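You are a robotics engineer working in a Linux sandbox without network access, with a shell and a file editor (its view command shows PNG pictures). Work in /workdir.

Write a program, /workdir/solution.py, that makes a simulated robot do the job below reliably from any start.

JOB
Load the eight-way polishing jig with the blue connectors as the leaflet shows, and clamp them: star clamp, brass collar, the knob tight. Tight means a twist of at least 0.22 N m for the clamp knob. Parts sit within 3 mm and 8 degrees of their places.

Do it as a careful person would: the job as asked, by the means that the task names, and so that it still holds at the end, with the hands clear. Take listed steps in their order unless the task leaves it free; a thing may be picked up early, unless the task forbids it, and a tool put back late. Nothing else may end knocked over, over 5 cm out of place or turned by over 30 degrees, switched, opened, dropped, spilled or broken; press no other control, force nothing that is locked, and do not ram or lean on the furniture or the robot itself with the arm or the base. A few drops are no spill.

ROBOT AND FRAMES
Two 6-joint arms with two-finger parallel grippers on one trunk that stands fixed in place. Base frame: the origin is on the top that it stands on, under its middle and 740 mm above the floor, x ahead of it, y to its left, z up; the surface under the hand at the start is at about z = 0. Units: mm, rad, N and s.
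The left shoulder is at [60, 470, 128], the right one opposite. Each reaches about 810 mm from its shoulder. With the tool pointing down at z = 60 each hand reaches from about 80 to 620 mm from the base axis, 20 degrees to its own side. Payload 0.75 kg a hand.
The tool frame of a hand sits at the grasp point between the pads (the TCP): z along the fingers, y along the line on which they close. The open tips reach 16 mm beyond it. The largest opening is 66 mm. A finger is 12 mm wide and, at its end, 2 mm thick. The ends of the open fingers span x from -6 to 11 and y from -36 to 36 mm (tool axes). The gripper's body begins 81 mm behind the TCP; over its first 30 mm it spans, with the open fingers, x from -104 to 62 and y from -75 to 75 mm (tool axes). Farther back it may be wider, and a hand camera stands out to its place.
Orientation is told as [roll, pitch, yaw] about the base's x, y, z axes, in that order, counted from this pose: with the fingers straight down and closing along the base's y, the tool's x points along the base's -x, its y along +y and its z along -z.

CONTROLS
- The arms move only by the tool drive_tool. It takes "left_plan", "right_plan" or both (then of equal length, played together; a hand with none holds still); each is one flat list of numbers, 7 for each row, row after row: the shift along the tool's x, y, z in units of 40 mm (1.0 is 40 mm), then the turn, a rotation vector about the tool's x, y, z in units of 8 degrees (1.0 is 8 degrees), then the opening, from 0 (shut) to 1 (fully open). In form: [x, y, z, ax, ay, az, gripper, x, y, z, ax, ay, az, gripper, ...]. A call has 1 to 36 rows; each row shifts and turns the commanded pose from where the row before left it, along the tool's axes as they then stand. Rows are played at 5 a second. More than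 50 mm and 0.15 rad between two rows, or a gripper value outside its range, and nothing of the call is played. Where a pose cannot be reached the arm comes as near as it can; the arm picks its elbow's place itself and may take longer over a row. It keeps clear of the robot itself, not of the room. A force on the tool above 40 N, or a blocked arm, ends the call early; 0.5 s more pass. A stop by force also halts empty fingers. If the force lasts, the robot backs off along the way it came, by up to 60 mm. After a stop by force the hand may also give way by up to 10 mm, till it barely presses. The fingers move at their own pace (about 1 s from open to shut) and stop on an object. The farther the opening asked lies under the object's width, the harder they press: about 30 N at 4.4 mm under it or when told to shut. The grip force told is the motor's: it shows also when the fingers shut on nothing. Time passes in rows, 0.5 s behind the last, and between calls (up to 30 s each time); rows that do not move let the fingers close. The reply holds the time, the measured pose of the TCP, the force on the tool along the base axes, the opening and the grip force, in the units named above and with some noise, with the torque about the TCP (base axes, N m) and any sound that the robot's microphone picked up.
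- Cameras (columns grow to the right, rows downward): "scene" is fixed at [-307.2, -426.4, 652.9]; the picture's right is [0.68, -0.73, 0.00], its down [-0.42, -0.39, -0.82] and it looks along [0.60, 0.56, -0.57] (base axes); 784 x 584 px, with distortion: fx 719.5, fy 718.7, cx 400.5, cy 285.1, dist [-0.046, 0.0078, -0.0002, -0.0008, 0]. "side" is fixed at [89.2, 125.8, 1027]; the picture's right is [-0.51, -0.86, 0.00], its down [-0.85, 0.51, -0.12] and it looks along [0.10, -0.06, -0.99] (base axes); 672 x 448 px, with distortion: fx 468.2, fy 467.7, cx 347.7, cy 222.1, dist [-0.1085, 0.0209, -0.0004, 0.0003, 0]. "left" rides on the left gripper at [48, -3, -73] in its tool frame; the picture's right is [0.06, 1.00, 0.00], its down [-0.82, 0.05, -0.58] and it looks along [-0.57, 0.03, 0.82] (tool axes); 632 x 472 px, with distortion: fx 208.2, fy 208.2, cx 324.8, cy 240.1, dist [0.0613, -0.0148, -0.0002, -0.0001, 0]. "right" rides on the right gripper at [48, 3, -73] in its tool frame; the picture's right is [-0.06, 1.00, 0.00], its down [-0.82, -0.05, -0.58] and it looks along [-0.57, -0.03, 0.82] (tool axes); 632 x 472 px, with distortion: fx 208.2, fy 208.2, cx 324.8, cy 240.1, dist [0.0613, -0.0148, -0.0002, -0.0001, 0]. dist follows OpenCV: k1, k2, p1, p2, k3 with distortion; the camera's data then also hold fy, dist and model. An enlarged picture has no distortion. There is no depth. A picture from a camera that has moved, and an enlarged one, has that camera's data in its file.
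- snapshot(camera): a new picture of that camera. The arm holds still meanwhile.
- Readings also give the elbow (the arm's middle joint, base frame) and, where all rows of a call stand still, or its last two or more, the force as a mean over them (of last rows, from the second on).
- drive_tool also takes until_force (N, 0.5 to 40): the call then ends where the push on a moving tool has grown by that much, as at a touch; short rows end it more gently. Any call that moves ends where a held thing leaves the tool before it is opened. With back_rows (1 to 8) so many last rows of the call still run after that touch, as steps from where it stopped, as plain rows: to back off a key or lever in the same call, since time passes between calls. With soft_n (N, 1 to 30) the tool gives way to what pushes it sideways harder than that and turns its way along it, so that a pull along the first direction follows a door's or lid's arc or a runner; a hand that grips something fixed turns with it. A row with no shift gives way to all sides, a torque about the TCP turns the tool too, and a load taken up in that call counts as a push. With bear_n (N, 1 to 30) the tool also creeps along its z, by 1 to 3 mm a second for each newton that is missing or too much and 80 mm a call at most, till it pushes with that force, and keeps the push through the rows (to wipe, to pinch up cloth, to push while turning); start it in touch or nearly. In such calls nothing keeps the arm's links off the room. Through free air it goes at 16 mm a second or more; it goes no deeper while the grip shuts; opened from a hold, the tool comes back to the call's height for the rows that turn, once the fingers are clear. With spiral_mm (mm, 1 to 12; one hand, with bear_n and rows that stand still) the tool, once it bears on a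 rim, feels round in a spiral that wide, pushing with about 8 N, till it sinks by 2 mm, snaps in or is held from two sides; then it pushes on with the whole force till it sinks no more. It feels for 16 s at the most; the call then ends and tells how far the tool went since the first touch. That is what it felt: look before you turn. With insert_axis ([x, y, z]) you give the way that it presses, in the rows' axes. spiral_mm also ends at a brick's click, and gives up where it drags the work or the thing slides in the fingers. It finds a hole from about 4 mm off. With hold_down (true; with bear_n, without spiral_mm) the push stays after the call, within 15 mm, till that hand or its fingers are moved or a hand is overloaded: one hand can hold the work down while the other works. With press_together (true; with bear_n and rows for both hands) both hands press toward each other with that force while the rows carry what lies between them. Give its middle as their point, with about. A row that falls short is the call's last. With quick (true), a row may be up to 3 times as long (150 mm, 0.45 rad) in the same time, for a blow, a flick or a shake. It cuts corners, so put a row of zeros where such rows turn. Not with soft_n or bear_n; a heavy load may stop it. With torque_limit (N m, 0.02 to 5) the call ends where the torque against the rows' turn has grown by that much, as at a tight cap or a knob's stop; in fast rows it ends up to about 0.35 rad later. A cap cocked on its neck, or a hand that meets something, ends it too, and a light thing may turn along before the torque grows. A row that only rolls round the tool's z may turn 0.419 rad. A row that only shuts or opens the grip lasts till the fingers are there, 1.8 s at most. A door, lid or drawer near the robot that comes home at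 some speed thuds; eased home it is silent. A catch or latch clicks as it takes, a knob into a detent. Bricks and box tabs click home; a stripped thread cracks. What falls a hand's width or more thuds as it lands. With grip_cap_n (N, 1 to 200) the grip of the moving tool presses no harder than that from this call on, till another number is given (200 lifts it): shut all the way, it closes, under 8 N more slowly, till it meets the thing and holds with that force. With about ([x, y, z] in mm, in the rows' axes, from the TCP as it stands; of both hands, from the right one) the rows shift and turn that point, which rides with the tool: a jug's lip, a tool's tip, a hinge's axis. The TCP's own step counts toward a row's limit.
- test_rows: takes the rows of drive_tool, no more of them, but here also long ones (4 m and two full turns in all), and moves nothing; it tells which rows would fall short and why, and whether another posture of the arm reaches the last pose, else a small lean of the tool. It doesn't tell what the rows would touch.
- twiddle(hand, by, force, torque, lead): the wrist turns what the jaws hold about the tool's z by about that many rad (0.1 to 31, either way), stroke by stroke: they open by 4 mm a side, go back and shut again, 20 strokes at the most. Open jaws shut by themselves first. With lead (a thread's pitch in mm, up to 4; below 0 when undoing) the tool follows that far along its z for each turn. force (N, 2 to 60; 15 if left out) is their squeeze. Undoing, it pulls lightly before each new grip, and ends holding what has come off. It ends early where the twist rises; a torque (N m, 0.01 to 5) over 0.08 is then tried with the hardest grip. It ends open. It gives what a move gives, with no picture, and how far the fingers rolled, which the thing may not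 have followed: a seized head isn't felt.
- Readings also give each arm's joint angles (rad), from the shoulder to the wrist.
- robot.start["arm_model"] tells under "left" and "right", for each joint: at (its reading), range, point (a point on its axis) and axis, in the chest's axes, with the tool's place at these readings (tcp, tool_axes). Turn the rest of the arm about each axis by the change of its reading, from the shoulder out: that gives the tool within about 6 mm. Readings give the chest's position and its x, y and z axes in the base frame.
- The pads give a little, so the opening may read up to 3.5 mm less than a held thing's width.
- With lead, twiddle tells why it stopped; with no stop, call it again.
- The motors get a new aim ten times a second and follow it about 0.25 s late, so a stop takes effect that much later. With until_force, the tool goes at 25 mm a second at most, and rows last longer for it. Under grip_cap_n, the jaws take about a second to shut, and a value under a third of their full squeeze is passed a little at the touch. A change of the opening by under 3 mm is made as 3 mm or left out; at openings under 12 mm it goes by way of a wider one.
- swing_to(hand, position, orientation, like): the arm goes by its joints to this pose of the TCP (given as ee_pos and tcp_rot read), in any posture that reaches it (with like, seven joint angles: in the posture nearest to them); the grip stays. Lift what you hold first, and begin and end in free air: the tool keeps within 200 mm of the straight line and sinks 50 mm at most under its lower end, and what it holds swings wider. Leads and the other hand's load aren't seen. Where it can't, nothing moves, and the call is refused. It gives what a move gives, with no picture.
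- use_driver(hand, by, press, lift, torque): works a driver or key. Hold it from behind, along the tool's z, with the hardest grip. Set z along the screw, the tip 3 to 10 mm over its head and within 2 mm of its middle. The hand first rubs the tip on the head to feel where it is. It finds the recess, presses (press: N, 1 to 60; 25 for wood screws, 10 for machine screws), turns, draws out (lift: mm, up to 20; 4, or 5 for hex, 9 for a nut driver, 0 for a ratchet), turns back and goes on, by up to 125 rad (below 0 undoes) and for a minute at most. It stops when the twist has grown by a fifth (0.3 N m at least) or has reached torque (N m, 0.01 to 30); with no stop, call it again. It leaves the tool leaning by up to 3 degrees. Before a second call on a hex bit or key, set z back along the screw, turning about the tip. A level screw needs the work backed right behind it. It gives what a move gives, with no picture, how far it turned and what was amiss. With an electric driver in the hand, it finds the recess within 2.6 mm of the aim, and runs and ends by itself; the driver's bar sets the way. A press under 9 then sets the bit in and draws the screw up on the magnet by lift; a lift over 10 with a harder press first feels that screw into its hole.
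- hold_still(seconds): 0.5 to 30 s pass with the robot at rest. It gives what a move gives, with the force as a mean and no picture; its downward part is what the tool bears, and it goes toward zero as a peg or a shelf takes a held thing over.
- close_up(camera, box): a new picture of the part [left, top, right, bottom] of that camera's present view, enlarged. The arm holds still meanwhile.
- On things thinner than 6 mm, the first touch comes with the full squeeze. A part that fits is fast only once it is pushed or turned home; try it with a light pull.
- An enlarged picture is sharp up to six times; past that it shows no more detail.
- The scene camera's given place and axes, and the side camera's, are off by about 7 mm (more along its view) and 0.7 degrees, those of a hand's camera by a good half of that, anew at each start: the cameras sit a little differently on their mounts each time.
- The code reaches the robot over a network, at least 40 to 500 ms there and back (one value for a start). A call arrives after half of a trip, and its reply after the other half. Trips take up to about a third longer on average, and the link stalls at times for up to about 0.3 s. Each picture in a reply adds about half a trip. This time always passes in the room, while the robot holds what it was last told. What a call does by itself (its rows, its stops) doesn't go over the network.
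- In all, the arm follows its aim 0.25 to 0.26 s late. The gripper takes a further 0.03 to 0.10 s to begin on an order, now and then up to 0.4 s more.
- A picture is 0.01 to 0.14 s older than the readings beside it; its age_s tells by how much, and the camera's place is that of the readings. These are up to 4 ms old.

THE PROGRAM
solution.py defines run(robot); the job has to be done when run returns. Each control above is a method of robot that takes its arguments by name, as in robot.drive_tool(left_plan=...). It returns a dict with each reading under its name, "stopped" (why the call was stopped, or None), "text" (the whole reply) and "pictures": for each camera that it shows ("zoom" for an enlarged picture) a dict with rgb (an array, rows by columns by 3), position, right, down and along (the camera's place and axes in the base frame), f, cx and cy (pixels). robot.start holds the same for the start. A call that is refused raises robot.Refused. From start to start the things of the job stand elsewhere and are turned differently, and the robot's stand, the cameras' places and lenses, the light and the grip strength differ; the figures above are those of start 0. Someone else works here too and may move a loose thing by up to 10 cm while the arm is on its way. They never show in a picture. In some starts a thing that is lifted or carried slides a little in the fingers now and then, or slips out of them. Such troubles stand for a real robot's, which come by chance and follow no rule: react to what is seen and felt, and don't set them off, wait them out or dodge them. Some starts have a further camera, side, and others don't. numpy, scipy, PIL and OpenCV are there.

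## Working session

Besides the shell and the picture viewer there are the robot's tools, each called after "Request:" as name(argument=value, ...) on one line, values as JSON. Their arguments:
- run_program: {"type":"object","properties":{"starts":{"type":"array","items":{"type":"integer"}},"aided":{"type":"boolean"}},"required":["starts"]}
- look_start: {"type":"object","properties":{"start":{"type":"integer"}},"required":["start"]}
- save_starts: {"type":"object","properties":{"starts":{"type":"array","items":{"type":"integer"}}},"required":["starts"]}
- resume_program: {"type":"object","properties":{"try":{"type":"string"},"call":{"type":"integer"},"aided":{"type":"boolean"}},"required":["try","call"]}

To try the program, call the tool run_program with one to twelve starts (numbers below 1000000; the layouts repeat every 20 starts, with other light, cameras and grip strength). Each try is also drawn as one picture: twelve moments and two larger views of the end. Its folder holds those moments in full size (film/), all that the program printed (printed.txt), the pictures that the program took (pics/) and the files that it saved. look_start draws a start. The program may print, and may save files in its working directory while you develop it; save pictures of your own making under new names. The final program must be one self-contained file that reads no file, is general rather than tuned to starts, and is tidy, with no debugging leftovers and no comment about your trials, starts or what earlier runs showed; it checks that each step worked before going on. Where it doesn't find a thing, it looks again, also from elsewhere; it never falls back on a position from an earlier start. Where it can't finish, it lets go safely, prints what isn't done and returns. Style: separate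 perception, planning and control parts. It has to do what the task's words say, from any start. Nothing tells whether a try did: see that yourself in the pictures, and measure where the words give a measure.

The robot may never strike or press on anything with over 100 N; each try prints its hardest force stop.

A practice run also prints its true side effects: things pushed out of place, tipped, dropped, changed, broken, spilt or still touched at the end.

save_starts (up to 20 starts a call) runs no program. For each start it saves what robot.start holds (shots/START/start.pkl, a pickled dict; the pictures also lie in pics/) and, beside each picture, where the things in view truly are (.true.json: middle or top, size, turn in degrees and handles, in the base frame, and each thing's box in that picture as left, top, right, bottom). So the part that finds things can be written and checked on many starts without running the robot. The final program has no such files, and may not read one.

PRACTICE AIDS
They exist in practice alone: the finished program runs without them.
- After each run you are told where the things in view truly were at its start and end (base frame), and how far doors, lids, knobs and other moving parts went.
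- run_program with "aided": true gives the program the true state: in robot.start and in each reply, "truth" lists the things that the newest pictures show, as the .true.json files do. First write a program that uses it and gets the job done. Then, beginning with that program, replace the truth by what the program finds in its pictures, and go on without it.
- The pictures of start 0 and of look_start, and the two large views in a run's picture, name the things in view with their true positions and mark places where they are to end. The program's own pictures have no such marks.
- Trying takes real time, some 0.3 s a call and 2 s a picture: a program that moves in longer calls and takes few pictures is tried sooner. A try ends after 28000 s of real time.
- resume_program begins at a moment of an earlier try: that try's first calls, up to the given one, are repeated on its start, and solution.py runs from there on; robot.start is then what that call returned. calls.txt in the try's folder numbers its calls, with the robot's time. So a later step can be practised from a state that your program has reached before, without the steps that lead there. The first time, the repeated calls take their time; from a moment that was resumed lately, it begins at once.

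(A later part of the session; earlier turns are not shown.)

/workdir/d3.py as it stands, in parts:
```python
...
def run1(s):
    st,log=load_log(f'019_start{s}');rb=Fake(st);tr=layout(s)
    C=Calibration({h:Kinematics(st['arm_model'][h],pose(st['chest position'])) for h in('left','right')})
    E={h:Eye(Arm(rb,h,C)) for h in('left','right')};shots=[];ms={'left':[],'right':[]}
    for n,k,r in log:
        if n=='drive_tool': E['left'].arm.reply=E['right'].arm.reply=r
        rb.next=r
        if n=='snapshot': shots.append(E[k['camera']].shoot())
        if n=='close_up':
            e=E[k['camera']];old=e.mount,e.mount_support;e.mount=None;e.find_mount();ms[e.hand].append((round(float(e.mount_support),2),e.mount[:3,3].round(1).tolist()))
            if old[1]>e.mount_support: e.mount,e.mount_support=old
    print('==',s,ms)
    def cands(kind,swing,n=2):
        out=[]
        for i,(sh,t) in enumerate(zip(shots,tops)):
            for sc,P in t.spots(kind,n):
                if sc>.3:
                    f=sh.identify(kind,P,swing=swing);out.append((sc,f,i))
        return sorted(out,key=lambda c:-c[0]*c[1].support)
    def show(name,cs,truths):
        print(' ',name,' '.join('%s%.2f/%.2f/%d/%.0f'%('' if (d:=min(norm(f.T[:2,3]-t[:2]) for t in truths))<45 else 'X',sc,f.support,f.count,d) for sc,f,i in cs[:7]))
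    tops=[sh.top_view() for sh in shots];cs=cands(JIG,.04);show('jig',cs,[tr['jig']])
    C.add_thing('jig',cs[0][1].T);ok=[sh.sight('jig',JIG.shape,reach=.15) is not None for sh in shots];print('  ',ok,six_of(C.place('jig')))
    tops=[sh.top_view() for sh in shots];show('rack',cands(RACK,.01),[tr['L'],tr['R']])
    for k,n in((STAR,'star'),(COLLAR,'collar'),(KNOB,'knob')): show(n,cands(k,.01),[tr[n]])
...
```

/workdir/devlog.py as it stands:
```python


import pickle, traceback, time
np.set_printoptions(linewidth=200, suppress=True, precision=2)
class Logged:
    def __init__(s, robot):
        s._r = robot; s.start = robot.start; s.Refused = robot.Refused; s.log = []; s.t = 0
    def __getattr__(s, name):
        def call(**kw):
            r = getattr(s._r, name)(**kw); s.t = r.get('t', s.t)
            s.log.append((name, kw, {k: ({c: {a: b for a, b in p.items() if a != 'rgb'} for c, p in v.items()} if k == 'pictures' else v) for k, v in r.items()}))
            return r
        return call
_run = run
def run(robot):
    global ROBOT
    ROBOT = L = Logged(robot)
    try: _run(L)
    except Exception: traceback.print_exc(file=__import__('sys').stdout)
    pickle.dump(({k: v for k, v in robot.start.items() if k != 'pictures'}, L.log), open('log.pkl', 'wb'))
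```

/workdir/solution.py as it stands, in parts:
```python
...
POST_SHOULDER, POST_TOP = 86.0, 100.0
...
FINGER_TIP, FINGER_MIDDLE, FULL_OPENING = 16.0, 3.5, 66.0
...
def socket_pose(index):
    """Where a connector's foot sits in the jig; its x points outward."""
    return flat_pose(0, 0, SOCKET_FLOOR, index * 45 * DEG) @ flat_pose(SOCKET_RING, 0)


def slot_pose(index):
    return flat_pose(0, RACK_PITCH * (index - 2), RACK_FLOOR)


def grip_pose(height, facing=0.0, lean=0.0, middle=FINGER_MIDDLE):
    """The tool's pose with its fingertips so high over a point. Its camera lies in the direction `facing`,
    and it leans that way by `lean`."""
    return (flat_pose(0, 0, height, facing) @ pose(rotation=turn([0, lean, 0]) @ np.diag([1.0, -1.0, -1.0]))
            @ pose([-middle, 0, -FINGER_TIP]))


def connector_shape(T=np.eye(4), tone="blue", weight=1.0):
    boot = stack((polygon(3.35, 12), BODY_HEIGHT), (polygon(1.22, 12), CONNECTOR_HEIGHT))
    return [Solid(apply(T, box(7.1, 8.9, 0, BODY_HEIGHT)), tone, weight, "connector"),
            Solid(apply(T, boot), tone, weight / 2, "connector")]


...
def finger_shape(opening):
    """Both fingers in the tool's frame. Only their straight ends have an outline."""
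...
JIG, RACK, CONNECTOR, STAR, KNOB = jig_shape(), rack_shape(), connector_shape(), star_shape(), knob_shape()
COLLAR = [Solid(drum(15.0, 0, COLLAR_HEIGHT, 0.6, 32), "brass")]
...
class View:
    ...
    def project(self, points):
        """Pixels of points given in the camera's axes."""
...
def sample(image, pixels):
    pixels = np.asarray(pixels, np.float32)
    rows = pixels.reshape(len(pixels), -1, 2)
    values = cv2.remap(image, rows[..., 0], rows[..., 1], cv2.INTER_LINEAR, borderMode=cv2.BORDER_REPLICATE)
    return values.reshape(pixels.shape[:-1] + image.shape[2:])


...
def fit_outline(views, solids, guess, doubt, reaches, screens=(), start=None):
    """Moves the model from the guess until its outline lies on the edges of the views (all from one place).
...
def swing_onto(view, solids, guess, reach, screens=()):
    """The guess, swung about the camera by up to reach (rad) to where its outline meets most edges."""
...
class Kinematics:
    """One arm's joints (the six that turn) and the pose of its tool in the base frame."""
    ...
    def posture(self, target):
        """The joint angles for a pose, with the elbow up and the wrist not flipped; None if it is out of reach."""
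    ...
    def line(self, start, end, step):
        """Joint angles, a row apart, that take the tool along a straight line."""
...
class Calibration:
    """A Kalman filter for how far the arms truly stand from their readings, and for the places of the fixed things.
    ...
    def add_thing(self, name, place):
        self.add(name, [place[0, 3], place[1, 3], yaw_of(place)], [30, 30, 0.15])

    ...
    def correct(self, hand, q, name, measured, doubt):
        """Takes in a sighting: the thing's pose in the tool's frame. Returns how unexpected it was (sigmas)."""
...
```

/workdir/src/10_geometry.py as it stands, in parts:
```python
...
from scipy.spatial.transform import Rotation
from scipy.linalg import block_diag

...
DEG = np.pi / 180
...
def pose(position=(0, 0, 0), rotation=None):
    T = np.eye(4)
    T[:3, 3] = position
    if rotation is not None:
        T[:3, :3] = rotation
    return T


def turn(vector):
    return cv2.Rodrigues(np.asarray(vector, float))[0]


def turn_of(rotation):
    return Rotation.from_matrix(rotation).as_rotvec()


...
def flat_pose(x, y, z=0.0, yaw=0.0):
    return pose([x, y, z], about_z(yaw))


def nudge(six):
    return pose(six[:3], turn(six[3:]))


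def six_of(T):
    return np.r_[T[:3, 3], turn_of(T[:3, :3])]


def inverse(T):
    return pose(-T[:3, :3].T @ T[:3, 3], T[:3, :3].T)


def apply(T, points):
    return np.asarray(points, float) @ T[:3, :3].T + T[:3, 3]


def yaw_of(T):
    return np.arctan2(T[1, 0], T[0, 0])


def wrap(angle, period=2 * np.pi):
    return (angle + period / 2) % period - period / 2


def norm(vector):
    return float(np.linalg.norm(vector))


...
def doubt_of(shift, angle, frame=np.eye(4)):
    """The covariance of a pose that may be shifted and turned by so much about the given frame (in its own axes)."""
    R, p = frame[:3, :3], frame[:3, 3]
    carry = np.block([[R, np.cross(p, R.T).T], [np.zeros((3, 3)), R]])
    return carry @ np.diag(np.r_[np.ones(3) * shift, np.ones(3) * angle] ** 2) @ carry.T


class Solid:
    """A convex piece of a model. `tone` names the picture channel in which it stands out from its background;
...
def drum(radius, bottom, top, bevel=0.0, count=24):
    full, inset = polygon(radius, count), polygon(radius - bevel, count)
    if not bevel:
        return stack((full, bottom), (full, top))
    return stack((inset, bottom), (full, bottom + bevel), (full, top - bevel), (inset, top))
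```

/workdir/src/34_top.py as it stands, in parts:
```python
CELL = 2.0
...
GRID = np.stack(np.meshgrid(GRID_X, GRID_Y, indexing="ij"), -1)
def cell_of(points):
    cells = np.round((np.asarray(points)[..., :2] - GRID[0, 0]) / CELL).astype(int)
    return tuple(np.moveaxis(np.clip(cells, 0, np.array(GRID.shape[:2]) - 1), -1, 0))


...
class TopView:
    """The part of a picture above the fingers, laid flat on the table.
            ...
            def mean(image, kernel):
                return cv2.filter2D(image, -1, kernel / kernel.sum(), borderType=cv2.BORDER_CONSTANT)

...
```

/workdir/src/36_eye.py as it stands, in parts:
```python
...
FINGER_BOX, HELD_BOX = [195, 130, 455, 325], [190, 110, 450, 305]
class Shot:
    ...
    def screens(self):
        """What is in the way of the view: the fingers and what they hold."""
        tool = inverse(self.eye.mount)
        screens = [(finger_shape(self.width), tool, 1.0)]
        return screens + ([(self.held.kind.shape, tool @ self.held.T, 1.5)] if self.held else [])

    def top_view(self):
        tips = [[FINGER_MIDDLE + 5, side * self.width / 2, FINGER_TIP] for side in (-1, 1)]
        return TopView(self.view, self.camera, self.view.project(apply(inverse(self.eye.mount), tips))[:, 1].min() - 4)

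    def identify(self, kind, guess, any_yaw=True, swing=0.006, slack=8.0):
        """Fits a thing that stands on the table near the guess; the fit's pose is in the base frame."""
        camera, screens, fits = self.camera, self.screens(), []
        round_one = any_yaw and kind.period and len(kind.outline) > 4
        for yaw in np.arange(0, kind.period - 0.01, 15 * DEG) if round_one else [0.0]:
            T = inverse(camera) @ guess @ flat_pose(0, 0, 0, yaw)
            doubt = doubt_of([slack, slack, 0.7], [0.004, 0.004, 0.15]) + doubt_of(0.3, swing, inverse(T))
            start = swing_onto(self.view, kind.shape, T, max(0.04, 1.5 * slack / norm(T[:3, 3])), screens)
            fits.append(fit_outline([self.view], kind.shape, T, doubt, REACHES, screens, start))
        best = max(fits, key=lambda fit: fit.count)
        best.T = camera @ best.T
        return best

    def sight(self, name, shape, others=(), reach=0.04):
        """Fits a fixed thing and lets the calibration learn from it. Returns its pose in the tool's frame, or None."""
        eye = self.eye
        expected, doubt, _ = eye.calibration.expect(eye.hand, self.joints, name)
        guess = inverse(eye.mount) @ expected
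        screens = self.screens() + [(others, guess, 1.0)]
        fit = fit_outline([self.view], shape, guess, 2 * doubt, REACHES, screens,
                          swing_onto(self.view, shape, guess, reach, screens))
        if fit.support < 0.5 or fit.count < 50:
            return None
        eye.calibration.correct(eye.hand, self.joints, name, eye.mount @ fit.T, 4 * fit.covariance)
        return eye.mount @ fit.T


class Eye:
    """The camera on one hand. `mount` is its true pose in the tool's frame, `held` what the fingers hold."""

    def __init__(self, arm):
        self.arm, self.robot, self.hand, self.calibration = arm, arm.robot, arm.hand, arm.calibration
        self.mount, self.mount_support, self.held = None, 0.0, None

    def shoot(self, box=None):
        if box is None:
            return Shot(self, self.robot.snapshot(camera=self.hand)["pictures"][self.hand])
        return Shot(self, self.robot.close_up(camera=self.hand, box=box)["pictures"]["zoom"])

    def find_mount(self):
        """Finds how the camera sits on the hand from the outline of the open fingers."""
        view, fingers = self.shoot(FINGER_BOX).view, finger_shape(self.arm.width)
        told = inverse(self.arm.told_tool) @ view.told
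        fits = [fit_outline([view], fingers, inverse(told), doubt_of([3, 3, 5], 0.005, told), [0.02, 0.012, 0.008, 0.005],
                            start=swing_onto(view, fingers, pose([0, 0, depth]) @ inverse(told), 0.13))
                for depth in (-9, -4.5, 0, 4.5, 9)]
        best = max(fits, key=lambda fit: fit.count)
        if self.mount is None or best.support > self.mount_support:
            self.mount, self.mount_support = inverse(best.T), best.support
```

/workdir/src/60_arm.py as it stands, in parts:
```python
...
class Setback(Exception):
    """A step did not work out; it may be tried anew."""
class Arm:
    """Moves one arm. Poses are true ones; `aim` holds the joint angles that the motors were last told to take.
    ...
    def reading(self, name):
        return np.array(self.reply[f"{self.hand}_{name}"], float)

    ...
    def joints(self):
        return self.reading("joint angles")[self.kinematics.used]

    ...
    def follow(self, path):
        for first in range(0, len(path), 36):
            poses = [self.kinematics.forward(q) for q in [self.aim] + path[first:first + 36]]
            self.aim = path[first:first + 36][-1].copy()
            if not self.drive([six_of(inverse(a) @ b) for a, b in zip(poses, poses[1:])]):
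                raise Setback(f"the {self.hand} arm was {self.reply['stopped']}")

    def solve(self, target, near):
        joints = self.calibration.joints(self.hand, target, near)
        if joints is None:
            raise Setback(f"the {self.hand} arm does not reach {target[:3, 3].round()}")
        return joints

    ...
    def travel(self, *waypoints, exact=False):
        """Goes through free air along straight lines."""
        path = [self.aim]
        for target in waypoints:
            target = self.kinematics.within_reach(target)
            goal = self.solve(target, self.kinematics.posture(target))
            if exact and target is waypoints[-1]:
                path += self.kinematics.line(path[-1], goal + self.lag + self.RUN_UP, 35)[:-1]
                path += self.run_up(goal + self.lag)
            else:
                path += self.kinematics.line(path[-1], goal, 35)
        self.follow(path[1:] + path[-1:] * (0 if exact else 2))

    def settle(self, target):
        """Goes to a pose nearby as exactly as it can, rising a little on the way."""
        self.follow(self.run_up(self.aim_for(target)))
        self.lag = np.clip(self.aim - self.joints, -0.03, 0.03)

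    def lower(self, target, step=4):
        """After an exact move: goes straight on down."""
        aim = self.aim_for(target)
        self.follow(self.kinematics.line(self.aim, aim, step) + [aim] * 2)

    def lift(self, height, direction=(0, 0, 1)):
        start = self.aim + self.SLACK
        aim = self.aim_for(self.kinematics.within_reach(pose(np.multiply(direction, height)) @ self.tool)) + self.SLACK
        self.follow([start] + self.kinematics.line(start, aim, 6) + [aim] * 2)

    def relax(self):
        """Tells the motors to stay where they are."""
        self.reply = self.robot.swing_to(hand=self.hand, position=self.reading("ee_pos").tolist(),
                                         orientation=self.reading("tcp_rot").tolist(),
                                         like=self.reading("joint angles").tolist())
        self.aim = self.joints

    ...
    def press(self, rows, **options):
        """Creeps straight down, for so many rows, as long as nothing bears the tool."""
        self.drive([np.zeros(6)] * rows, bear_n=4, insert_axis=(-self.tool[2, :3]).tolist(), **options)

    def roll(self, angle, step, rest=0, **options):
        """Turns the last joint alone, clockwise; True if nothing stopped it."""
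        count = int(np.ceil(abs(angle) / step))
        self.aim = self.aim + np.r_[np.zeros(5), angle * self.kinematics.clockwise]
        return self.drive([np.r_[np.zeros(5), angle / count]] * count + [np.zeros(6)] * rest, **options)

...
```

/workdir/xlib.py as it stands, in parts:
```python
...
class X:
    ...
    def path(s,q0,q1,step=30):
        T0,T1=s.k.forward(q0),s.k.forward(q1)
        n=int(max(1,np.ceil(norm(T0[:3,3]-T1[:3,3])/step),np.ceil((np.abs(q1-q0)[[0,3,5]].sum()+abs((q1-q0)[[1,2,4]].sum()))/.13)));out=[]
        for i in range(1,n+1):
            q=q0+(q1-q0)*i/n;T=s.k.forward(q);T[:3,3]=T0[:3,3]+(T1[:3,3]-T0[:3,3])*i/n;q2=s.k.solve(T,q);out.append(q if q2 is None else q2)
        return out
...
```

```bash
cd /workdir
python3 - <<'E'
s=open('/workdir/src/36_eye.py').read()
s=s.replace('''        eye.calibration.correct(eye.hand, self.joints, name, eye.mount @ fit.T, 4 * fit.covariance)
        return eye.mount @ fit.T
''','''        eye.calibration.correct(eye.hand, self.joints, name, eye.mount @ fit.T, 4 * fit.covariance)
        return self.camera @ fit.T

    def content(self, place):
        """What stands in the holder at this place: "blue", "other" or None."""
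        points = [[x, y, z] for x in (-2, 0, 2) for y in (-2, 0, 2) for z in (16, 20, 24, 28)]
        r, g, b = sample(self.view.rgb, self.view.project(apply(inverse(self.camera) @ place, points))[None])[0].T + 15
        if np.mean((b > 1.35 * r) & (b > 0.95 * g)) > 0.4:
            return "blue"
        return "other" if np.mean(g > 1.3 * r) > 0.4 else None

    def confirm(self, kind, place, doubt, others=()):
        """Fits a part at the place where it should be; the fit's pose is relative to that place."""
        guess = inverse(self.camera) @ place
        fit = fit_outline([self.view], kind.shape, guess, doubt, [0.02, 0.012, 0.008, 0.005],
                          self.screens() + [(others, guess, 0.5)])
        fit.T = inverse(guess) @ fit.T
        return fit


class Held:
    """A part between the fingers, with its pose in the tool's frame."""

    def __init__(self, kind, T):
        self.kind, self.T = kind, T
''')
s=s.replace("Returns its pose in the tool's frame, or None.","Returns its pose as seen, or None.")
s=s.replace('doubt_of([slack, slack, 0.7], [0.004','doubt_of([slack, slack, 1.2], [0.004')
s+='''
    def see_held(self):
        """Looks how the part sits in the fingers now. True if it is seen there."""
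        kind, view, tool = self.held.kind, self.shoot(HELD_BOX).view, inverse(self.mount)
        fingers, guess = [(finger_shape(self.arm.width), tool, 0.2)], tool @ self.held.T
        pinch = inverse(self.held.T) @ pose([FINGER_MIDDLE, 0, FINGER_TIP - 2])
        reaches = [0.03, 0.02, 0.012, 0.008, 0.005]
        near = fit_outline([view], kind.shape, guess, doubt_of([1, 1, 0.4], [0.03, 0.04, 0.03], pinch), reaches, fingers)
        wide = doubt_of([3, 0.7, 3], [0.02, 0.15, 0.05], pinch)
        slid = max((fit_outline([view], kind.shape, guess, wide, reaches, fingers,
                                swing_onto(view, kind.shape, guess @ pinch @ nudge(np.array([0, 0, down, 0, tilt, 0]))
                                           @ inverse(pinch), 0.06, fingers))
                    for down, tilt in ((0, 0), (4, 0), (0, 0.2), (0, -0.2))), key=lambda fit: fit.count)
        best = slid if slid.count > 1.15 * near.count else near
        trace("held", kind.name, near.support, near.count, slid.support, slid.count, six_of(inverse(guess) @ near.T), six_of(inverse(guess) @ slid.T))
        if best.support < 0.4:
            return False
        self.held = Held(kind, self.mount @ best.T)
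        return True
'''
open('/workdir/src/36_eye.py','w').write(s)
E
cat > src/54_plan.py <<'E'


# ======================================================================================
# Planning: what is where on the bench, which hand takes what, and how
# ======================================================================================

LEAFLET_ORDER = (4, 5, 6, 7, 0, 1, 2, 3)
SEATS = {STAR: 46.0, COLLAR: 80.0, KNOB: 92.0}
CRUISE = 130.0
LEANS = (0.0, 12 * DEG, 24 * DEG)
UNREACHABLE = 1e4
TRUNK = [Solid(drum(52, 0, 100)), Solid(drum(24, 100, 900))]


def up(height):
    return pose([0, 0, height])


def hand_points(opening, fingers=True):
    """Points on the underside of the gripper, in the tool's frame."""
    body = [[x, y, -81] for x in np.linspace(-104, 62, 11) for y in np.linspace(-75, 75, 10)]
    camera = [[66, y, -60] for y in (-21, 0, 21)]
    edges = np.concatenate([solid.ends for solid in finger_shape(opening)])
    along = [edges[:, 0] + (edges[:, 1] - edges[:, 0]) * share for share in (0, 0.33, 0.67, 1)]
    points = np.vstack([body, camera] + along)
    return points if fingers else points[points[:, 2] < -40]


class Holder:
    """A socket of the jig or a slot of a rack. `content` is "blue", "other" or None."""

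    def __init__(self, fixture, T):
        self.fixture, self.T, self.content = fixture, T, None


class Bench:
    """What is known of the things on the table."""

    def __init__(self, calibration):
        self.calibration = calibration
        self.fixtures, self.holders, self.loose, self.stacked = {}, [], {}, []
        self.unknown = np.zeros(GRID.shape[:2], np.float32)

    def add_fixture(self, name, kind, place, holders):
        self.calibration.add_thing(name, place)
        self.fixtures[name] = kind
        self.holders += [Holder(name, T) for T in holders]

    @property
    def sockets(self):
        """The jig's sockets in the order in which the leaflet fills them."""
        return [self.holders[index] for index in LEAFLET_ORDER]

    @property
    def slots(self):
        return [holder for holder in self.holders if holder.fixture != "jig"]

    def place(self, holder):
        return self.calibration.place(holder.fixture) @ holder.T

    def load(self, fixture, but=None):
        """The parts that a fixture carries, in its frame."""
        solids = [solid for holder in self.holders if holder.fixture == fixture and holder.content and holder is not but
                  for solid in connector_shape(holder.T)]
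        if fixture == "jig":
            solids += [Solid(apply(up(SEATS[kind]), solid.corners)) for kind in self.stacked for solid in kind.shape]
        return solids

    def things(self, but=None):
        things = [(kind.shape + self.load(name), self.calibration.place(name)) for name, kind in self.fixtures.items()]
        return things + [(kind.shape, place) for kind, place in self.loose.items() if kind is not but]

    @staticmethod
    def relief(things, margin):
        heights = np.zeros(GRID.shape[:2], np.float32)
        bodies = [apply(place, solid.corners) for solids, place in things for solid in solids]
        for corners in sorted(bodies, key=lambda corners: corners[:, 2].max()):
            outline = cv2.convexHull(np.stack(cell_of(corners)[::-1], 1).astype(np.int32))
            cv2.fillConvexPoly(heights, outline, float(corners[:, 2].max()))
        size = 2 * int(margin / CELL) + 1
        return cv2.dilate(heights, cv2.getStructuringElement(cv2.MORPH_ELLIPSE, (size, size)))

    def note_unknown(self, top_views):
        """Whatever is neither bare table nor a known thing is taken to rise steeply from its edge."""
        bare = (np.max([top.layers["bare"] for top in top_views], 0) > 0.5) | (self.relief(self.things(), 14) > 0)
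        bare = cv2.morphologyEx(bare.astype(np.uint8), cv2.MORPH_CLOSE, np.ones((7, 7), np.uint8))
        depth = cv2.distanceTransform(1 - bare, cv2.DIST_L2, 5) * CELL
        self.unknown = np.where(depth > 0, np.minimum(2.7 * depth + 20, 300), 0).astype(np.float32)

    def obstacles(self, but=None):
        return Obstacles(np.maximum(self.unknown, self.relief(self.things(but) + [(TRUNK, np.eye(4))], 0)))


class Obstacles:
    """How high things stand over the table."""

    def __init__(self, heights):
        self.heights = heights
        self.grown = [cv2.dilate(heights, cv2.getStructuringElement(cv2.MORPH_ELLIPSE, (size, size))) for size in (7, 21)]

    def intrusion(self, points):
        """How deep the points come into the safety margins of things (mm; the wide margin counts a tenth)."""
        depths = [np.where(heights > 0, heights + 6, 0) - points[:, 2] for heights in
                  (grown[cell_of(points)] for grown in self.grown)]
        return max(depths[0].max(), 0) + 0.1 * max(depths[1].max(), 0)


def strain(kinematics, target):
    """A cost for working with the tool at this pose, which grows toward the limits of the arm."""
    stretch = kinematics.stretch(target)
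    q = kinematics.posture(target) if stretch < 0.955 else None
    if q is None or kinematics.room(q) < 0.12:
        return UNREACHABLE
    return 150 * max(stretch - 0.88, 0) + 10 * max(0.35 - kinematics.room(q), 0) + 0.3 * abs(q[5])


def holder_grip(bench, obstacles, hand, holder, grip):
    """The better way round to stand a connector in a holder with the tool at `grip` on it: (cost, its pose in the
    fixture). The camera had best be on the jig's outer side and on the robot's side of a rack."""
    options, points = [], hand_points(CONNECTOR.width, fingers=False)
    for flip in (0.0, np.pi):
        T = holder.T @ flat_pose(0, 0, 0, flip)
        place = bench.calibration.place(holder.fixture) @ T
        awkward = 12 * (flip != 0) if holder.fixture == "jig" else 3 * (place[0, 0] > 0)
        cost = strain(bench.calibration.arms[hand], place @ grip) + obstacles.intrusion(apply(place @ grip, points))
        options.append((cost + awkward, T))
    return min(options, key=lambda option: option[0])


def plan_connector(bench):
    """The next move that brings a blue connector to the next empty socket: (hand, lean, from, to), or None.

    All that are left are shared out at once, so that none is left where no hand can bring it in; one that no hand
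    takes all the way is first moved to a slot nearer to the other hand."""
    obstacles = bench.obstacles()
    ways = [(hand, lean) for hand in bench.calibration.arms for lean in LEANS]
    sources = [slot for slot in bench.slots if slot.content == "blue"]
    targets = [socket for socket in bench.sockets if not socket.content]
    spare = [slot for slot in bench.slots if not slot.content]
    if not sources:
        return None
    costs = {holder: np.array([holder_grip(bench, obstacles, hand, holder, grip_pose(CONNECTOR.grip, 0, lean))[0] + 3 * lean
                               for hand, lean in ways]) for holder in sources + targets + spare}

    def move(source, target):
        total = costs[source] + costs[target]
        return total.min() + 0.002 * norm((bench.place(source) - bench.place(target))[:2, 3]), ways[np.argmin(total)]

    table = np.array([[min(move(source, target)[0], 1000 - 50 * turn_number) for source in sources]
                      for turn_number, target in enumerate(targets)])
    table = table[:len(sources)]
    source, target = sources[linear_sum_assignment(table)[1][0]], targets[0]
    if move(source, target)[0] >= UNREACHABLE:
        relays = [(move(source, slot)[0] + move(slot, target)[0], k) for k, slot in enumerate(spare)]
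        if min(relays, default=[UNREACHABLE])[0] >= UNREACHABLE:
            return None
        target = spare[min(relays)[1]]
    return (*move(source, target)[1], source, target)


def table_grip(bench, obstacles, hand, kind, place, opening):
    """The best grip from above on a part that stands at this place: (cost, the tool's pose on the part)."""
    points, step = hand_points(opening), {KNOB: 30 * DEG, CONNECTOR: np.pi}.get(kind, 15 * DEG)
    grips = [grip_pose(kind.grip, facing, 0, 1.5 if kind is KNOB else FINGER_MIDDLE) for facing in np.arange(0, 6.28, step)]
    costs = [strain(bench.calibration.arms[hand], place @ grip) + obstacles.intrusion(apply(place @ grip, points))
             for grip in grips]
    return min(costs), grips[int(np.argmin(costs))]


def free_spots(bench, obstacles, hands, kind, near):
    """Places on the table, the handiest first, where a part can stand free and these hands reach it."""
    room = cv2.distanceTransform((obstacles.heights == 0).astype(np.uint8), cv2.DIST_L2, 5) * CELL
    spots = []
    for x, y in GRID[::8, ::8][room[::8, ::8] > kind.radius + 22]:
        tool = flat_pose(x, y) @ grip_pose(kind.grip)
        stretches = [bench.calibration.arms[hand].stretch(tool) for hand in hands]
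        if 0.4 < min(stretches) and max(stretches) < 0.94:
            cost = 300 * max(max(stretches) - 0.86, 0) + 0.3 * max(kind.radius + 60 - room[cell_of([x, y])], 0)
            spots.append((cost + 0.02 * norm([x, y] - near[:2, 3]), x, y))
    return [flat_pose(x, y) for _, x, y in sorted(spots)[:12]]
E
sed -i 's/^from scipy.linalg import block_diag/from scipy.linalg import block_diag\nfrom scipy.optimize import linear_sum_assignment/' src/10_geometry.py
cat > src/62_hand.py <<'E'


# ======================================================================================
# Control: what one hand can do, guided by its camera
# ======================================================================================

class Hand:
    def __init__(self, robot, name, bench):
        self.name, self.bench = name, bench
        self.arm = Arm(robot, name, bench.calibration)
        self.eye = Eye(self.arm)
        self.side = 1 if name == "left" else -1
        self.parked = False

    # ---------------------------------------------------------------- moving

    def at_cruise(self, tool):
        lowest = [[0, 0, FINGER_TIP]]
        if self.eye.held:
            lowest = np.vstack([lowest] + [apply(self.eye.held.T, solid.corners) for solid in self.eye.held.kind.shape])
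        return up(max(CRUISE - apply(tool, lowest)[:, 2].min(), 0)) @ tool

    def go(self, target, exact=False):
        """Goes to a pose by way of a height at which nothing is in the way."""
        self.parked = False
        self.arm.travel(self.at_cruise(self.arm.tool), self.at_cruise(target), target, exact=exact)

    def park(self):
        if not self.parked:
            self.go(flat_pose(260, 480 * self.side) @ grip_pose(205, np.pi))
            self.parked = True

    def align(self, see, goal, tolerance):
        """Moves the tool to the pose `goal` in the frame that `see` finds, and returns that frame."""
        point = self.eye.held.T[:3, 3] if self.eye.held else [0, 0, FINGER_TIP]
        for tries_left in (3, 2, 1, 0):
            frame = see()
            target, tool = frame @ goal, self.arm.tool
            miss = apply(target, point) - apply(tool, point)
            error = max(norm(miss[:2]) / tolerance, norm(turn_of(tool[:3, :3].T @ target[:3, :3])) / (1.3 * DEG), abs(miss[2]) / 6)
            trace("align", miss, turn_of(tool[:3, :3].T @ target[:3, :3]) / DEG)
            if error < (1 if tries_left else 2):
                return frame
            if tries_left:
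                self.arm.settle(target)
        raise Setback(f"the {self.name} hand does not come to rest at its place")

    # ---------------------------------------------------------------- seeing

    def see_fixture(self, name, reach=0.04):
        for width in (reach, 0.15):
            frame = self.eye.shoot().sight(name, self.bench.fixtures[name].shape, self.bench.load(name), width)
            if frame is not None:
                return frame
        raise Setback(f"the {name} is not seen")

    def see_loose(self, kind, any_yaw=False, slack=3.0):
        fit = self.eye.shoot().identify(kind, self.bench.loose[kind], any_yaw, slack=slack)
        trace("loose", kind.name, fit.support, fit.count, six_of(fit.T))
        if fit.support < 0.42:
            self.bench.missing[kind] = self.bench.loose.pop(kind)
            raise Setback(f"the {kind.name} is no longer where it was")
        self.bench.loose[kind] = flat_pose(*fit.T[:3, 3], yaw_of(fit.T))
        return self.bench.loose[kind]

    def check_hold(self, look=True):
        held = self.eye.held
        if self.arm.width < held.kind.width - 5:
            self.eye.held = None
            self.bench.missing[held.kind] = self.arm.tool @ held.T
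            raise Setback(f"the {held.kind.name} is not in the {self.name} hand")
        if look and not self.eye.see_held():
            raise Setback(f"the {held.kind.name} is not seen in the {self.name} hand")

    # ---------------------------------------------------------------- taking and letting go

    def close_on(self, kind, place):
        T = inverse(self.arm.tool) @ place
        T[1, 3] = 0
        self.arm.grip(0)
        self.eye.held = Held(kind, T)
        self.arm.lift(28)
        self.check_hold()

    def let_go(self, opening, rise):
        self.arm.relax()
        self.arm.grip(opening)
        self.eye.held = None
        self.arm.lift(rise)

    def take_connector(self, holder, lean):
        grip = grip_pose(CONNECTOR.grip, 0, lean)
        T = holder_grip(self.bench, self.bench.obstacles(), self.name, holder, grip)[1]

        def see():
            return self.see_fixture(holder.fixture) @ T

        self.arm.opening = 17
        self.go(self.bench.calibration.place(holder.fixture) @ T @ up(50) @ grip, exact=True)
        place = self.align(see, up(50) @ grip, 1.5)
        if self.eye.shoot().content(place) != "blue":
            holder.content = None
            raise Setback("a blue connector is no longer in its slot")
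        self.arm.lower(place @ up(16) @ grip, 6)
        self.arm.lower(self.align(see, up(16) @ grip, 1.0) @ grip)
        place = see()
        holder.content = None
        self.close_on(CONNECTOR, place)

    def take_loose(self, kind):
        bench, opening = self.bench, kind.width + 20
        self.arm.opening = FULL_OPENING
        grip = table_grip(bench, bench.obstacles(kind), self.name, kind, bench.loose[kind], opening)[1]
        self.go(bench.loose[kind] @ up(100) @ grip)
        place = self.see_loose(kind, any_yaw=True, slack=8)
        grip = table_grip(bench, bench.obstacles(kind), self.name, kind, place, opening)[1]
        hover = up(kind.height + 16 - kind.grip) @ grip
        self.arm.opening = opening
        self.arm.travel(place @ up(100) @ grip, place @ hover, exact=True)
        self.arm.lower(self.align(lambda: self.see_loose(kind), hover, 1.2) @ grip)
        place = self.see_loose(kind)
        del bench.loose[kind]
        self.close_on(kind, place)

    # ---------------------------------------------------------------- setting parts in

    def bring_over(self, see, expected, heights, tolerance):
        """Brings the held part, by way of these heights, exactly over the place that `see` finds."""
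        self.go(expected @ up(heights[0]) @ inverse(self.eye.held.T), exact=True)
        self.check_hold()
        place = None
        for height in heights:
            goal = up(height) @ inverse(self.eye.held.T)
            if place is not None:
                self.arm.lower(place @ goal, 6)
            place = self.align(see, goal, tolerance if height == heights[-1] else 2.0)
        self.check_hold(look=False)

    def height_over(self, place):
        self.check_hold(look=False)
        offset = six_of(inverse(place) @ self.arm.tool @ self.eye.held.T)
        trace("foot", offset[:3], offset[3:] / DEG, self.arm.reading("force"))
        return offset[2]

    def sink(self, see, height, tolerance):
        """Lets the held part down by about this height until it sits, feeling round where it is caught on a rim."""
        felt = False
        for _ in range(5):
            self.arm.press(int(np.clip(height / 2.6 + 6, 6, 30)))
            before, height = height, self.height_over(see())
            if height > tolerance and before - height < 2 and not felt:
                self.arm.press(3, spiral_mm=4)
                felt, height = True, self.height_over(see())
            elif before - height < 2:
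                break
            if height < tolerance:
                return
        if height >= tolerance:
            raise Setback(f"the {self.eye.held.kind.name} sticks {height:.0f} mm over its place")

    def put_connector(self, holder):
        bench = self.bench
        T = holder_grip(bench, bench.obstacles(), self.name, holder, inverse(self.eye.held.T))[1]

        def see():
            return self.see_fixture(holder.fixture) @ T

        self.bring_over(see, bench.calibration.place(holder.fixture) @ T, (50, 14), 1.0)
        self.sink(see, 14, 3.5)
        self.let_go(13, 45)
        holder.content = "blue"
        if not self.stands_in(holder, self.see_fixture(holder.fixture)):
            holder.content = None
            bench.missing[CONNECTOR] = bench.place(holder)
            raise Setback("a connector does not stand in its place")

    def stands_in(self, holder, frame):
        shot = self.eye.shoot([170, 50, 480, 282])
        others = [Solid(apply(inverse(holder.T), solid.corners))
                  for solid in self.bench.fixtures[holder.fixture].shape + self.bench.load(holder.fixture, holder)]
        fit = shot.confirm(CONNECTOR, frame @ holder.T, doubt_of([1, 1.2, 0.5], 0.02), others)
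        trace("stands", fit.support, fit.count, fit.T[:3, 3], turn_of(fit.T[:3, :3]) / DEG, shot.content(frame @ holder.T))
        return fit.support > 0.35

    def put_on_table(self, hands):
        """Sets the held part down where these hands can reach it."""
        bench, held = self.bench, self.eye.held
        obstacles, opening = bench.obstacles(), held.kind.width + 14
        points, options = hand_points(opening), []
        for rank, spot in enumerate(free_spots(bench, obstacles, hands, held.kind, self.arm.tool)):
            retake = max(table_grip(bench, obstacles, hand, held.kind, spot, opening)[0] for hand in hands)
            for yaw in np.arange(0, 6.28, 30 * DEG):
                place = spot @ flat_pose(0, 0, 0, yaw)
                tool = place @ inverse(held.T)
                cost = strain(self.arm.kinematics, tool) + obstacles.intrusion(apply(up(3) @ tool, points))
                options.append((cost + retake + 0.3 * rank, place))
        cost, place = min(options, key=lambda option: option[0], default=(UNREACHABLE, None))
        if cost >= UNREACHABLE:
            raise Setback(f"there is no free place for the {held.kind.name}")
        self.go(place @ up(14) @ inverse(held.T), exact=True)
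        self.check_hold(look=False)
        self.arm.press(12)
        self.check_hold(look=False)
        place = self.arm.tool @ held.T
        self.let_go(opening, held.kind.height + 20)
        bench.loose[held.kind] = flat_pose(*place[:2, 3], 0, yaw_of(place))

    def over_post(self, joint):
        """Brings the held part over the post with the last joint near this angle; returns what finds its seat."""
        bench, held = self.bench, self.eye.held
        jig, step = bench.calibration.place("jig"), STAR.period if held.kind is STAR else 5 * DEG

        def awkwardness(yaw):
            q = self.arm.kinematics.posture(jig @ flat_pose(0, 0, POST_TOP, yaw) @ inverse(held.T))
            return UNREACHABLE if q is None else abs(q[5] - joint)

        seat = flat_pose(0, 0, SEATS[held.kind], min(np.arange(0, 6.28, step), key=awkwardness))

        def see():
            return self.see_fixture("jig") @ seat

        self.bring_over(see, jig @ seat, (POST_TOP + 6 - SEATS[held.kind],), 0.9)
        return see

    def put_on_post(self):
        kind = self.eye.held.kind
        self.sink(self.over_post(0.0), POST_TOP + 6 - SEATS[kind], 3.5)
        self.let_go(kind.width + 15, POST_TOP + 20 - SEATS[kind])
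        self.bench.stacked.append(kind)

    # ---------------------------------------------------------------- the knob

    def start_knob(self):
        """Sets the knob on the thread and gives it its first turn."""
        arm = self.arm
        see = self.over_post(-STROKE / 2 * arm.kinematics.clockwise)
        arm.press(10)
        self.height_over(see())
        arm.relax()
        arm.roll(STROKE, 0.16, torque_limit=0.2)
        self.height_over(see())
        arm.relax()
        self.bench.stacked.append(KNOB)

    def new_grip(self):
        """Lets go of the knob, turns back and takes it anew, centred on the post."""
        arm = self.arm
        arm.grip(KNOB.width + 13)
        self.eye.held = None
        arm.roll(-STROKE / 2 - arm.aim[5] * arm.kinematics.clockwise, 0.4, 1)
        for _ in range(3):
            jig = self.see_fixture("jig")
            target = jig @ grip_pose(99, yaw_of(inverse(jig) @ arm.tool), 0, 0)
            miss = (target - arm.tool)[:3, 3]
            trace("regrip", miss, turn_of(arm.tool[:3, :3].T @ target[:3, :3]) / DEG)
            if norm(miss[:2]) < 1.5 and abs(miss[2]) < 3:
                break
            arm.settle(target)
        arm.grip(0)
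        if abs(arm.width - KNOB.width) > 2.5:
            raise Setback("the knob is not on the post")

    def tighten_knob(self):
        """Turns the knob down, stroke by stroke, until it takes the twist; returns the twist reached."""
        arm, friction = self.arm, []
        for _ in range(12):
            self.new_grip()
            arm.roll(0.15, 0.15, 1)
            start = arm.twist
            if arm.roll(STROKE - 0.15, 0.18, torque_limit=0.15):
                friction.append(arm.twist)
                trace("stroke", start, friction[-1])
                continue
            free = np.median(friction) if friction else 0.1
            for _ in range(20):
                arm.roll(0.04, 0.04, 2)
                twist = arm.twist - free
                trace("twist", twist, free, arm.joints[5])
                if twist > 0.3:
                    return twist
        raise Setback("the knob does not get tight")
E
python3 - <<'E'
s=open('/workdir/src/54_plan.py').read()
s=s.replace("self.fixtures, self.holders, self.loose, self.stacked = {}, [], {}, []","self.fixtures, self.holders, self.stacked = {}, [], []\n        self.loose, self.missing = {}, {}")
s=s.replace('"""What is known of the things on the table."""','"""What is known of the things on the table. `loose` tells where the loose parts are, `missing` where those\n    that have to be looked for were last seen, `stacked` which are on the post."""')
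s=s.replace("CRUISE = 130.0\n","CRUISE = 130.0\nSTROKE = 300 * DEG\n")
open('/workdir/src/54_plan.py','w').write(s)
s=open('/workdir/src/60_arm.py').read()
s=s.replace('''            else:
                path += self.kinematics.line(path[-1], goal, 35)
        self.follow(path[1:] + path[-1:] * (0 if exact else 2))''','''            elif np.abs(goal - path[-1]).max() > 0.01:
                path += self.kinematics.line(path[-1], goal, 35) + [goal]
        self.follow(path[1:] + path[-1:] * (0 if exact else 1))''')
s=s.replace('''            goal = self.solve(target, self.kinematics.posture(target))
            if exact and target is waypoints[-1]:''','''            goal = self.solve(target, self.kinematics.posture(target))
            if exact and number == len(waypoints):''').replace("for target in waypoints:","for number, target in enumerate(waypoints, 1):")
s=s.replace('''        joints = self.calibration.joints(self.hand, target, near)''','''        joints = None if near is None else self.calibration.joints(self.hand, target, near)''')
open('/workdir/src/60_arm.py','w').write(s)
E
cat > src/70_job.py <<'E'


# ======================================================================================
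# The job
# ======================================================================================

SURVEY = [(320, 240, 22 * DEG), (300, 240, 0.0), (215, 240, 0.0), (130, 240, 0.0)]
SECOND_SURVEY = [(300, 130, 22 * DEG), (260, 130, 0.0), (175, 130, 0.0), (175, 330, -12 * DEG), (260, 380, 0.0),
                 (300, 380, 22 * DEG)]


class GiveUp(Exception):
    """The job cannot be finished."""


class Job:
    def __init__(self, robot):
        self.robot = robot
        chest = pose(robot.start["chest position"], np.array(robot.start["chest axes"]).T)
        calibration = Calibration({name: Kinematics(robot.start["arm_model"][name], chest) for name in ("right", "left")})
        self.bench = Bench(calibration)
        self.hands = {name: Hand(robot, name, self.bench) for name in calibration.arms}
        self.tight = False

    def hand(self, name):
        """This hand, with the other one out of its way."""
        for other in self.hands.values():
            if other.name != name:
                other.park()
        return self.hands[name]

    # ---------------------------------------------------------------- finding things

    def look_round(self, places):
        shots = []
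        for name in self.hands:
            hand = self.hand(name)
            hand.arm.opening = FULL_OPENING
            for x, y, lean in places:
                hand.go(flat_pose(x, y * hand.side + 20) @ grip_pose(285, np.pi, lean))
                if hand.eye.mount_support < 0.95:
                    hand.eye.find_mount()
                shots.append(hand.eye.shoot())
            places = places[::-1]
        return shots

    @staticmethod
    def candidates(shots, top_views, kind, swing=0.01):
        """Where the shots show things of this kind: (score, place, shot), the clearest first."""
        spots = sorted(((score, k, place) for k, top in enumerate(top_views) for score, place in top.spots(kind)),
                       key=lambda spot: -spot[0])
        fits = [(score, shots[k].identify(kind, place, swing=swing), shots[k]) for score, k, place in spots[:8] if score > 0.4]
        found = [(score * fit.support, flat_pose(*fit.T[:2, 3], 0, yaw_of(fit.T)), shot) for score, fit, shot in fits]
        trace("candidates", kind.name, [(round(float(f[0]), 2), f[1][:2, 3].round().tolist()) for f in sorted(found, key=lambda f: -f[0])[:4]])
        return sorted((candidate for candidate in found if candidate[0] > 0.38), key=lambda candidate: -candidate[0])

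    def find_fixtures(self, shots):
        bench = self.bench
        if "jig" not in bench.fixtures:
            found = self.candidates(shots, [shot.top_view() for shot in shots], JIG, swing=0.04)
            if not found:
                return
            _, place, first = found[0]
            bench.add_fixture("jig", JIG, flat_pose(*place[:2, 3], 0, wrap(yaw_of(place), JIG.period)),
                              [socket_pose(index) for index in range(8)])
            for shot in sorted(shots, key=lambda shot: shot is not first):
                shot.sight("jig", JIG.shape, reach=0.15)
        for _, place, shot in self.candidates(shots, [shot.top_view() for shot in shots], RACK):
            known = [norm((bench.calibration.place(name) - place)[:2, 3]) < 100 for name in bench.fixtures]
            contents = [shot.content(place @ slot_pose(index)) for index in range(5)]
            if not any(known) and "blue" in contents:
                name = f"rack {len(bench.fixtures)}"
                bench.add_fixture(name, RACK, flat_pose(*place[:2, 3], 0, wrap(yaw_of(place), RACK.period)),
                                  [slot_pose(index) for index in range(5)])
                for holder in bench.holders[-5:]:
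                    holder.content = "other"
                shot.sight(name, RACK.shape, bench.load(name), 0.05)

    def inspect(self, hand, name, facing):
        """Looks at a fixture from close above and notes what it holds."""
        hand.go(self.bench.calibration.place(name) @ grip_pose(135, facing) @ pose([-15, 0, 0]))
        frame, shot = hand.see_fixture(name, 0.08), hand.eye.shoot()
        if name != "jig":
            for holder in self.bench.holders:
                if holder.fixture == name:
                    holder.content = shot.content(frame @ holder.T)
            trace("contents", name, [h.content for h in self.bench.holders if h.fixture == name])

    def survey(self):
        bench, shots = self.bench, []
        for places in (SURVEY, SECOND_SURVEY):
            shots += self.look_round(places)
            self.find_fixtures(shots)
            if len(bench.fixtures) >= 3:
                break
        if "jig" not in bench.fixtures:
            raise GiveUp("the jig is not found")
        for name in ("left", "right"):
            hand = self.hand(name)
            for facing in (135 * DEG, 45 * DEG):
                self.inspect(hand, "jig", facing * hand.side)
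            for fixture, kind in bench.fixtures.items():
                if kind is RACK and (bench.calibration.place(fixture) - bench.calibration.place("jig"))[1, 3] * hand.side > 0:
                    self.inspect(hand, fixture, np.pi)
        top_views = [shot.top_view() for shot in shots]
        for kind in SEATS:
            found = self.candidates(shots, top_views, kind)
            if found:
                bench.loose[kind] = found[0][1]
        bench.note_unknown(top_views)

    def find_loose(self, kind):
        """Looks for a loose part around where it was last, then all over the table."""
        bench = self.bench
        if kind in bench.missing:
            x, y = bench.missing.pop(kind)[:2, 3]
            hand = self.hand("left" if y > 0 else "right")
            hand.arm.opening = FULL_OPENING
            shots = []
            for ahead in (15, 100, -70):
                hand.go(flat_pose(np.clip(x + ahead, 130, 320), np.clip(y, -330, 400)) @ grip_pose(285, np.pi, 22 * DEG * (x + ahead > 370)))
                shots.append(hand.eye.shoot())
                found = self.candidates(shots, [shot.top_view() for shot in shots], kind)
                if found and (found[0][0] > 0.55 or len(shots) == 3):
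                    bench.loose[kind] = found[0][1]
                    return
        for places in (SURVEY, SECOND_SURVEY):
            shots = self.look_round(places)
            found = self.candidates(shots, [shot.top_view() for shot in shots], kind)
            if found:
                bench.loose[kind] = found[0][1]
                return
        raise GiveUp(f"the {kind.name} is not found")

    # ---------------------------------------------------------------- the steps

    def holding(self):
        return next((hand for hand in self.hands.values() if hand.eye.held), None)

    def load_connector(self):
        """Fills the next socket, or brings a connector nearer to it."""
        if not self.holding():
            plan = plan_connector(self.bench)
            if plan is None:
                raise GiveUp("no blue connector is within reach")
            name, lean, source, self.target = plan
            trace("plan", name, lean / DEG, source.fixture, self.bench.place(source)[:2, 3], self.bench.holders.index(self.target))
            self.hand(name).take_connector(source, lean)
        self.holding().put_connector(self.target)

    def fetch(self, kind):
        """Gets a loose part into a hand that reaches the post, by way of the table if need be."""
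        bench = self.bench
        at_post = bench.calibration.place("jig") @ grip_pose(POST_TOP + kind.grip + 8, np.pi)
        post = {name: strain(arm, at_post) for name, arm in bench.calibration.arms.items()}
        while not (self.holding() and post[self.holding().name] < UNREACHABLE):
            if self.holding():
                self.holding().put_on_table(list(self.hands))
            if kind not in bench.loose:
                self.find_loose(kind)
            obstacles = bench.obstacles(kind)
            costs = {name: table_grip(bench, obstacles, name, kind, bench.loose[kind], kind.width + 20)[0] + min(post[name], 100)
                     for name in self.hands}
            trace("fetch", kind.name, costs, post)
            if min(costs.values()) >= UNREACHABLE or min(post.values()) >= UNREACHABLE:
                raise GiveUp(f"the {kind.name} or the post is out of reach")
            self.hand(min(costs, key=costs.get)).take_loose(kind)
        return self.holding()

    def stack(self, kind):
        self.fetch(kind).put_on_post()

    def clamp(self):
        hand = self.fetch(KNOB)
        hand.start_knob()
        twist = hand.tighten_knob()
        hand.let_go(KNOB.width + 15, 50)
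        self.tight = True
        print(f"The knob took a twist of {twist:.2f} N m.")

    def back_off(self):
        for hand in self.hands.values():
            if not hand.parked and apply(hand.arm.tool, [0, 0, FINGER_TIP])[2] < CRUISE - 10:
                hand.arm.relax()
                hand.arm.lift(45)

    def persist(self, step, *arguments):
        for _ in range(5):
            try:
                return step(*arguments)
            except (Setback, self.robot.Refused) as trouble:
                print(f"Trying again: {trouble}")
                self.back_off()
        raise GiveUp("a step failed again and again")

    def do(self):
        self.persist(self.survey)
        while not all(socket.content for socket in self.bench.sockets):
            self.persist(self.load_connector)
        self.persist(self.stack, STAR)
        self.persist(self.stack, COLLAR)
        self.persist(self.clamp)


def run(robot):
    job = Job(robot)
    try:
        job.do()
    except GiveUp as reason:
        print(f"Not done: {reason}")
    for hand in job.hands.values():
        hand.park()
E
cat >> devlog.py <<'E'
TRACE = []
def trace(*a):
    TRACE.append(' '.join([str(round(ROBOT.t, 1)), '#%d' % len(ROBOT.log)] + [('%.2f' % x if isinstance(x, float) else str(x)) for x in a]))
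    open('trace.txt', 'w').write('\n'.join(TRACE) + '\n')
_print = print
def print(*a):
    _print(round(ROBOT.t), *a); trace('PRINT', *a)
E
cat > build.sh <<'E'
#!/bin/sh
# sh build.sh        -> dev build (trace + log);  sh build.sh final -> clean build
cd /workdir
if [ "$1" = final ]; then cat src/*.py | grep -v '^ *trace(' > solution.py; else cat src/*.py $@ devlog.py > solution.py; fi
python3 -m py_compile solution.py && wc -l solution.py
E
sh build.sh; python3 -m pyflakes solution.py 2>&1 | head
```

```text
1663 solution.py
python3.13: No module named pyflakes
```

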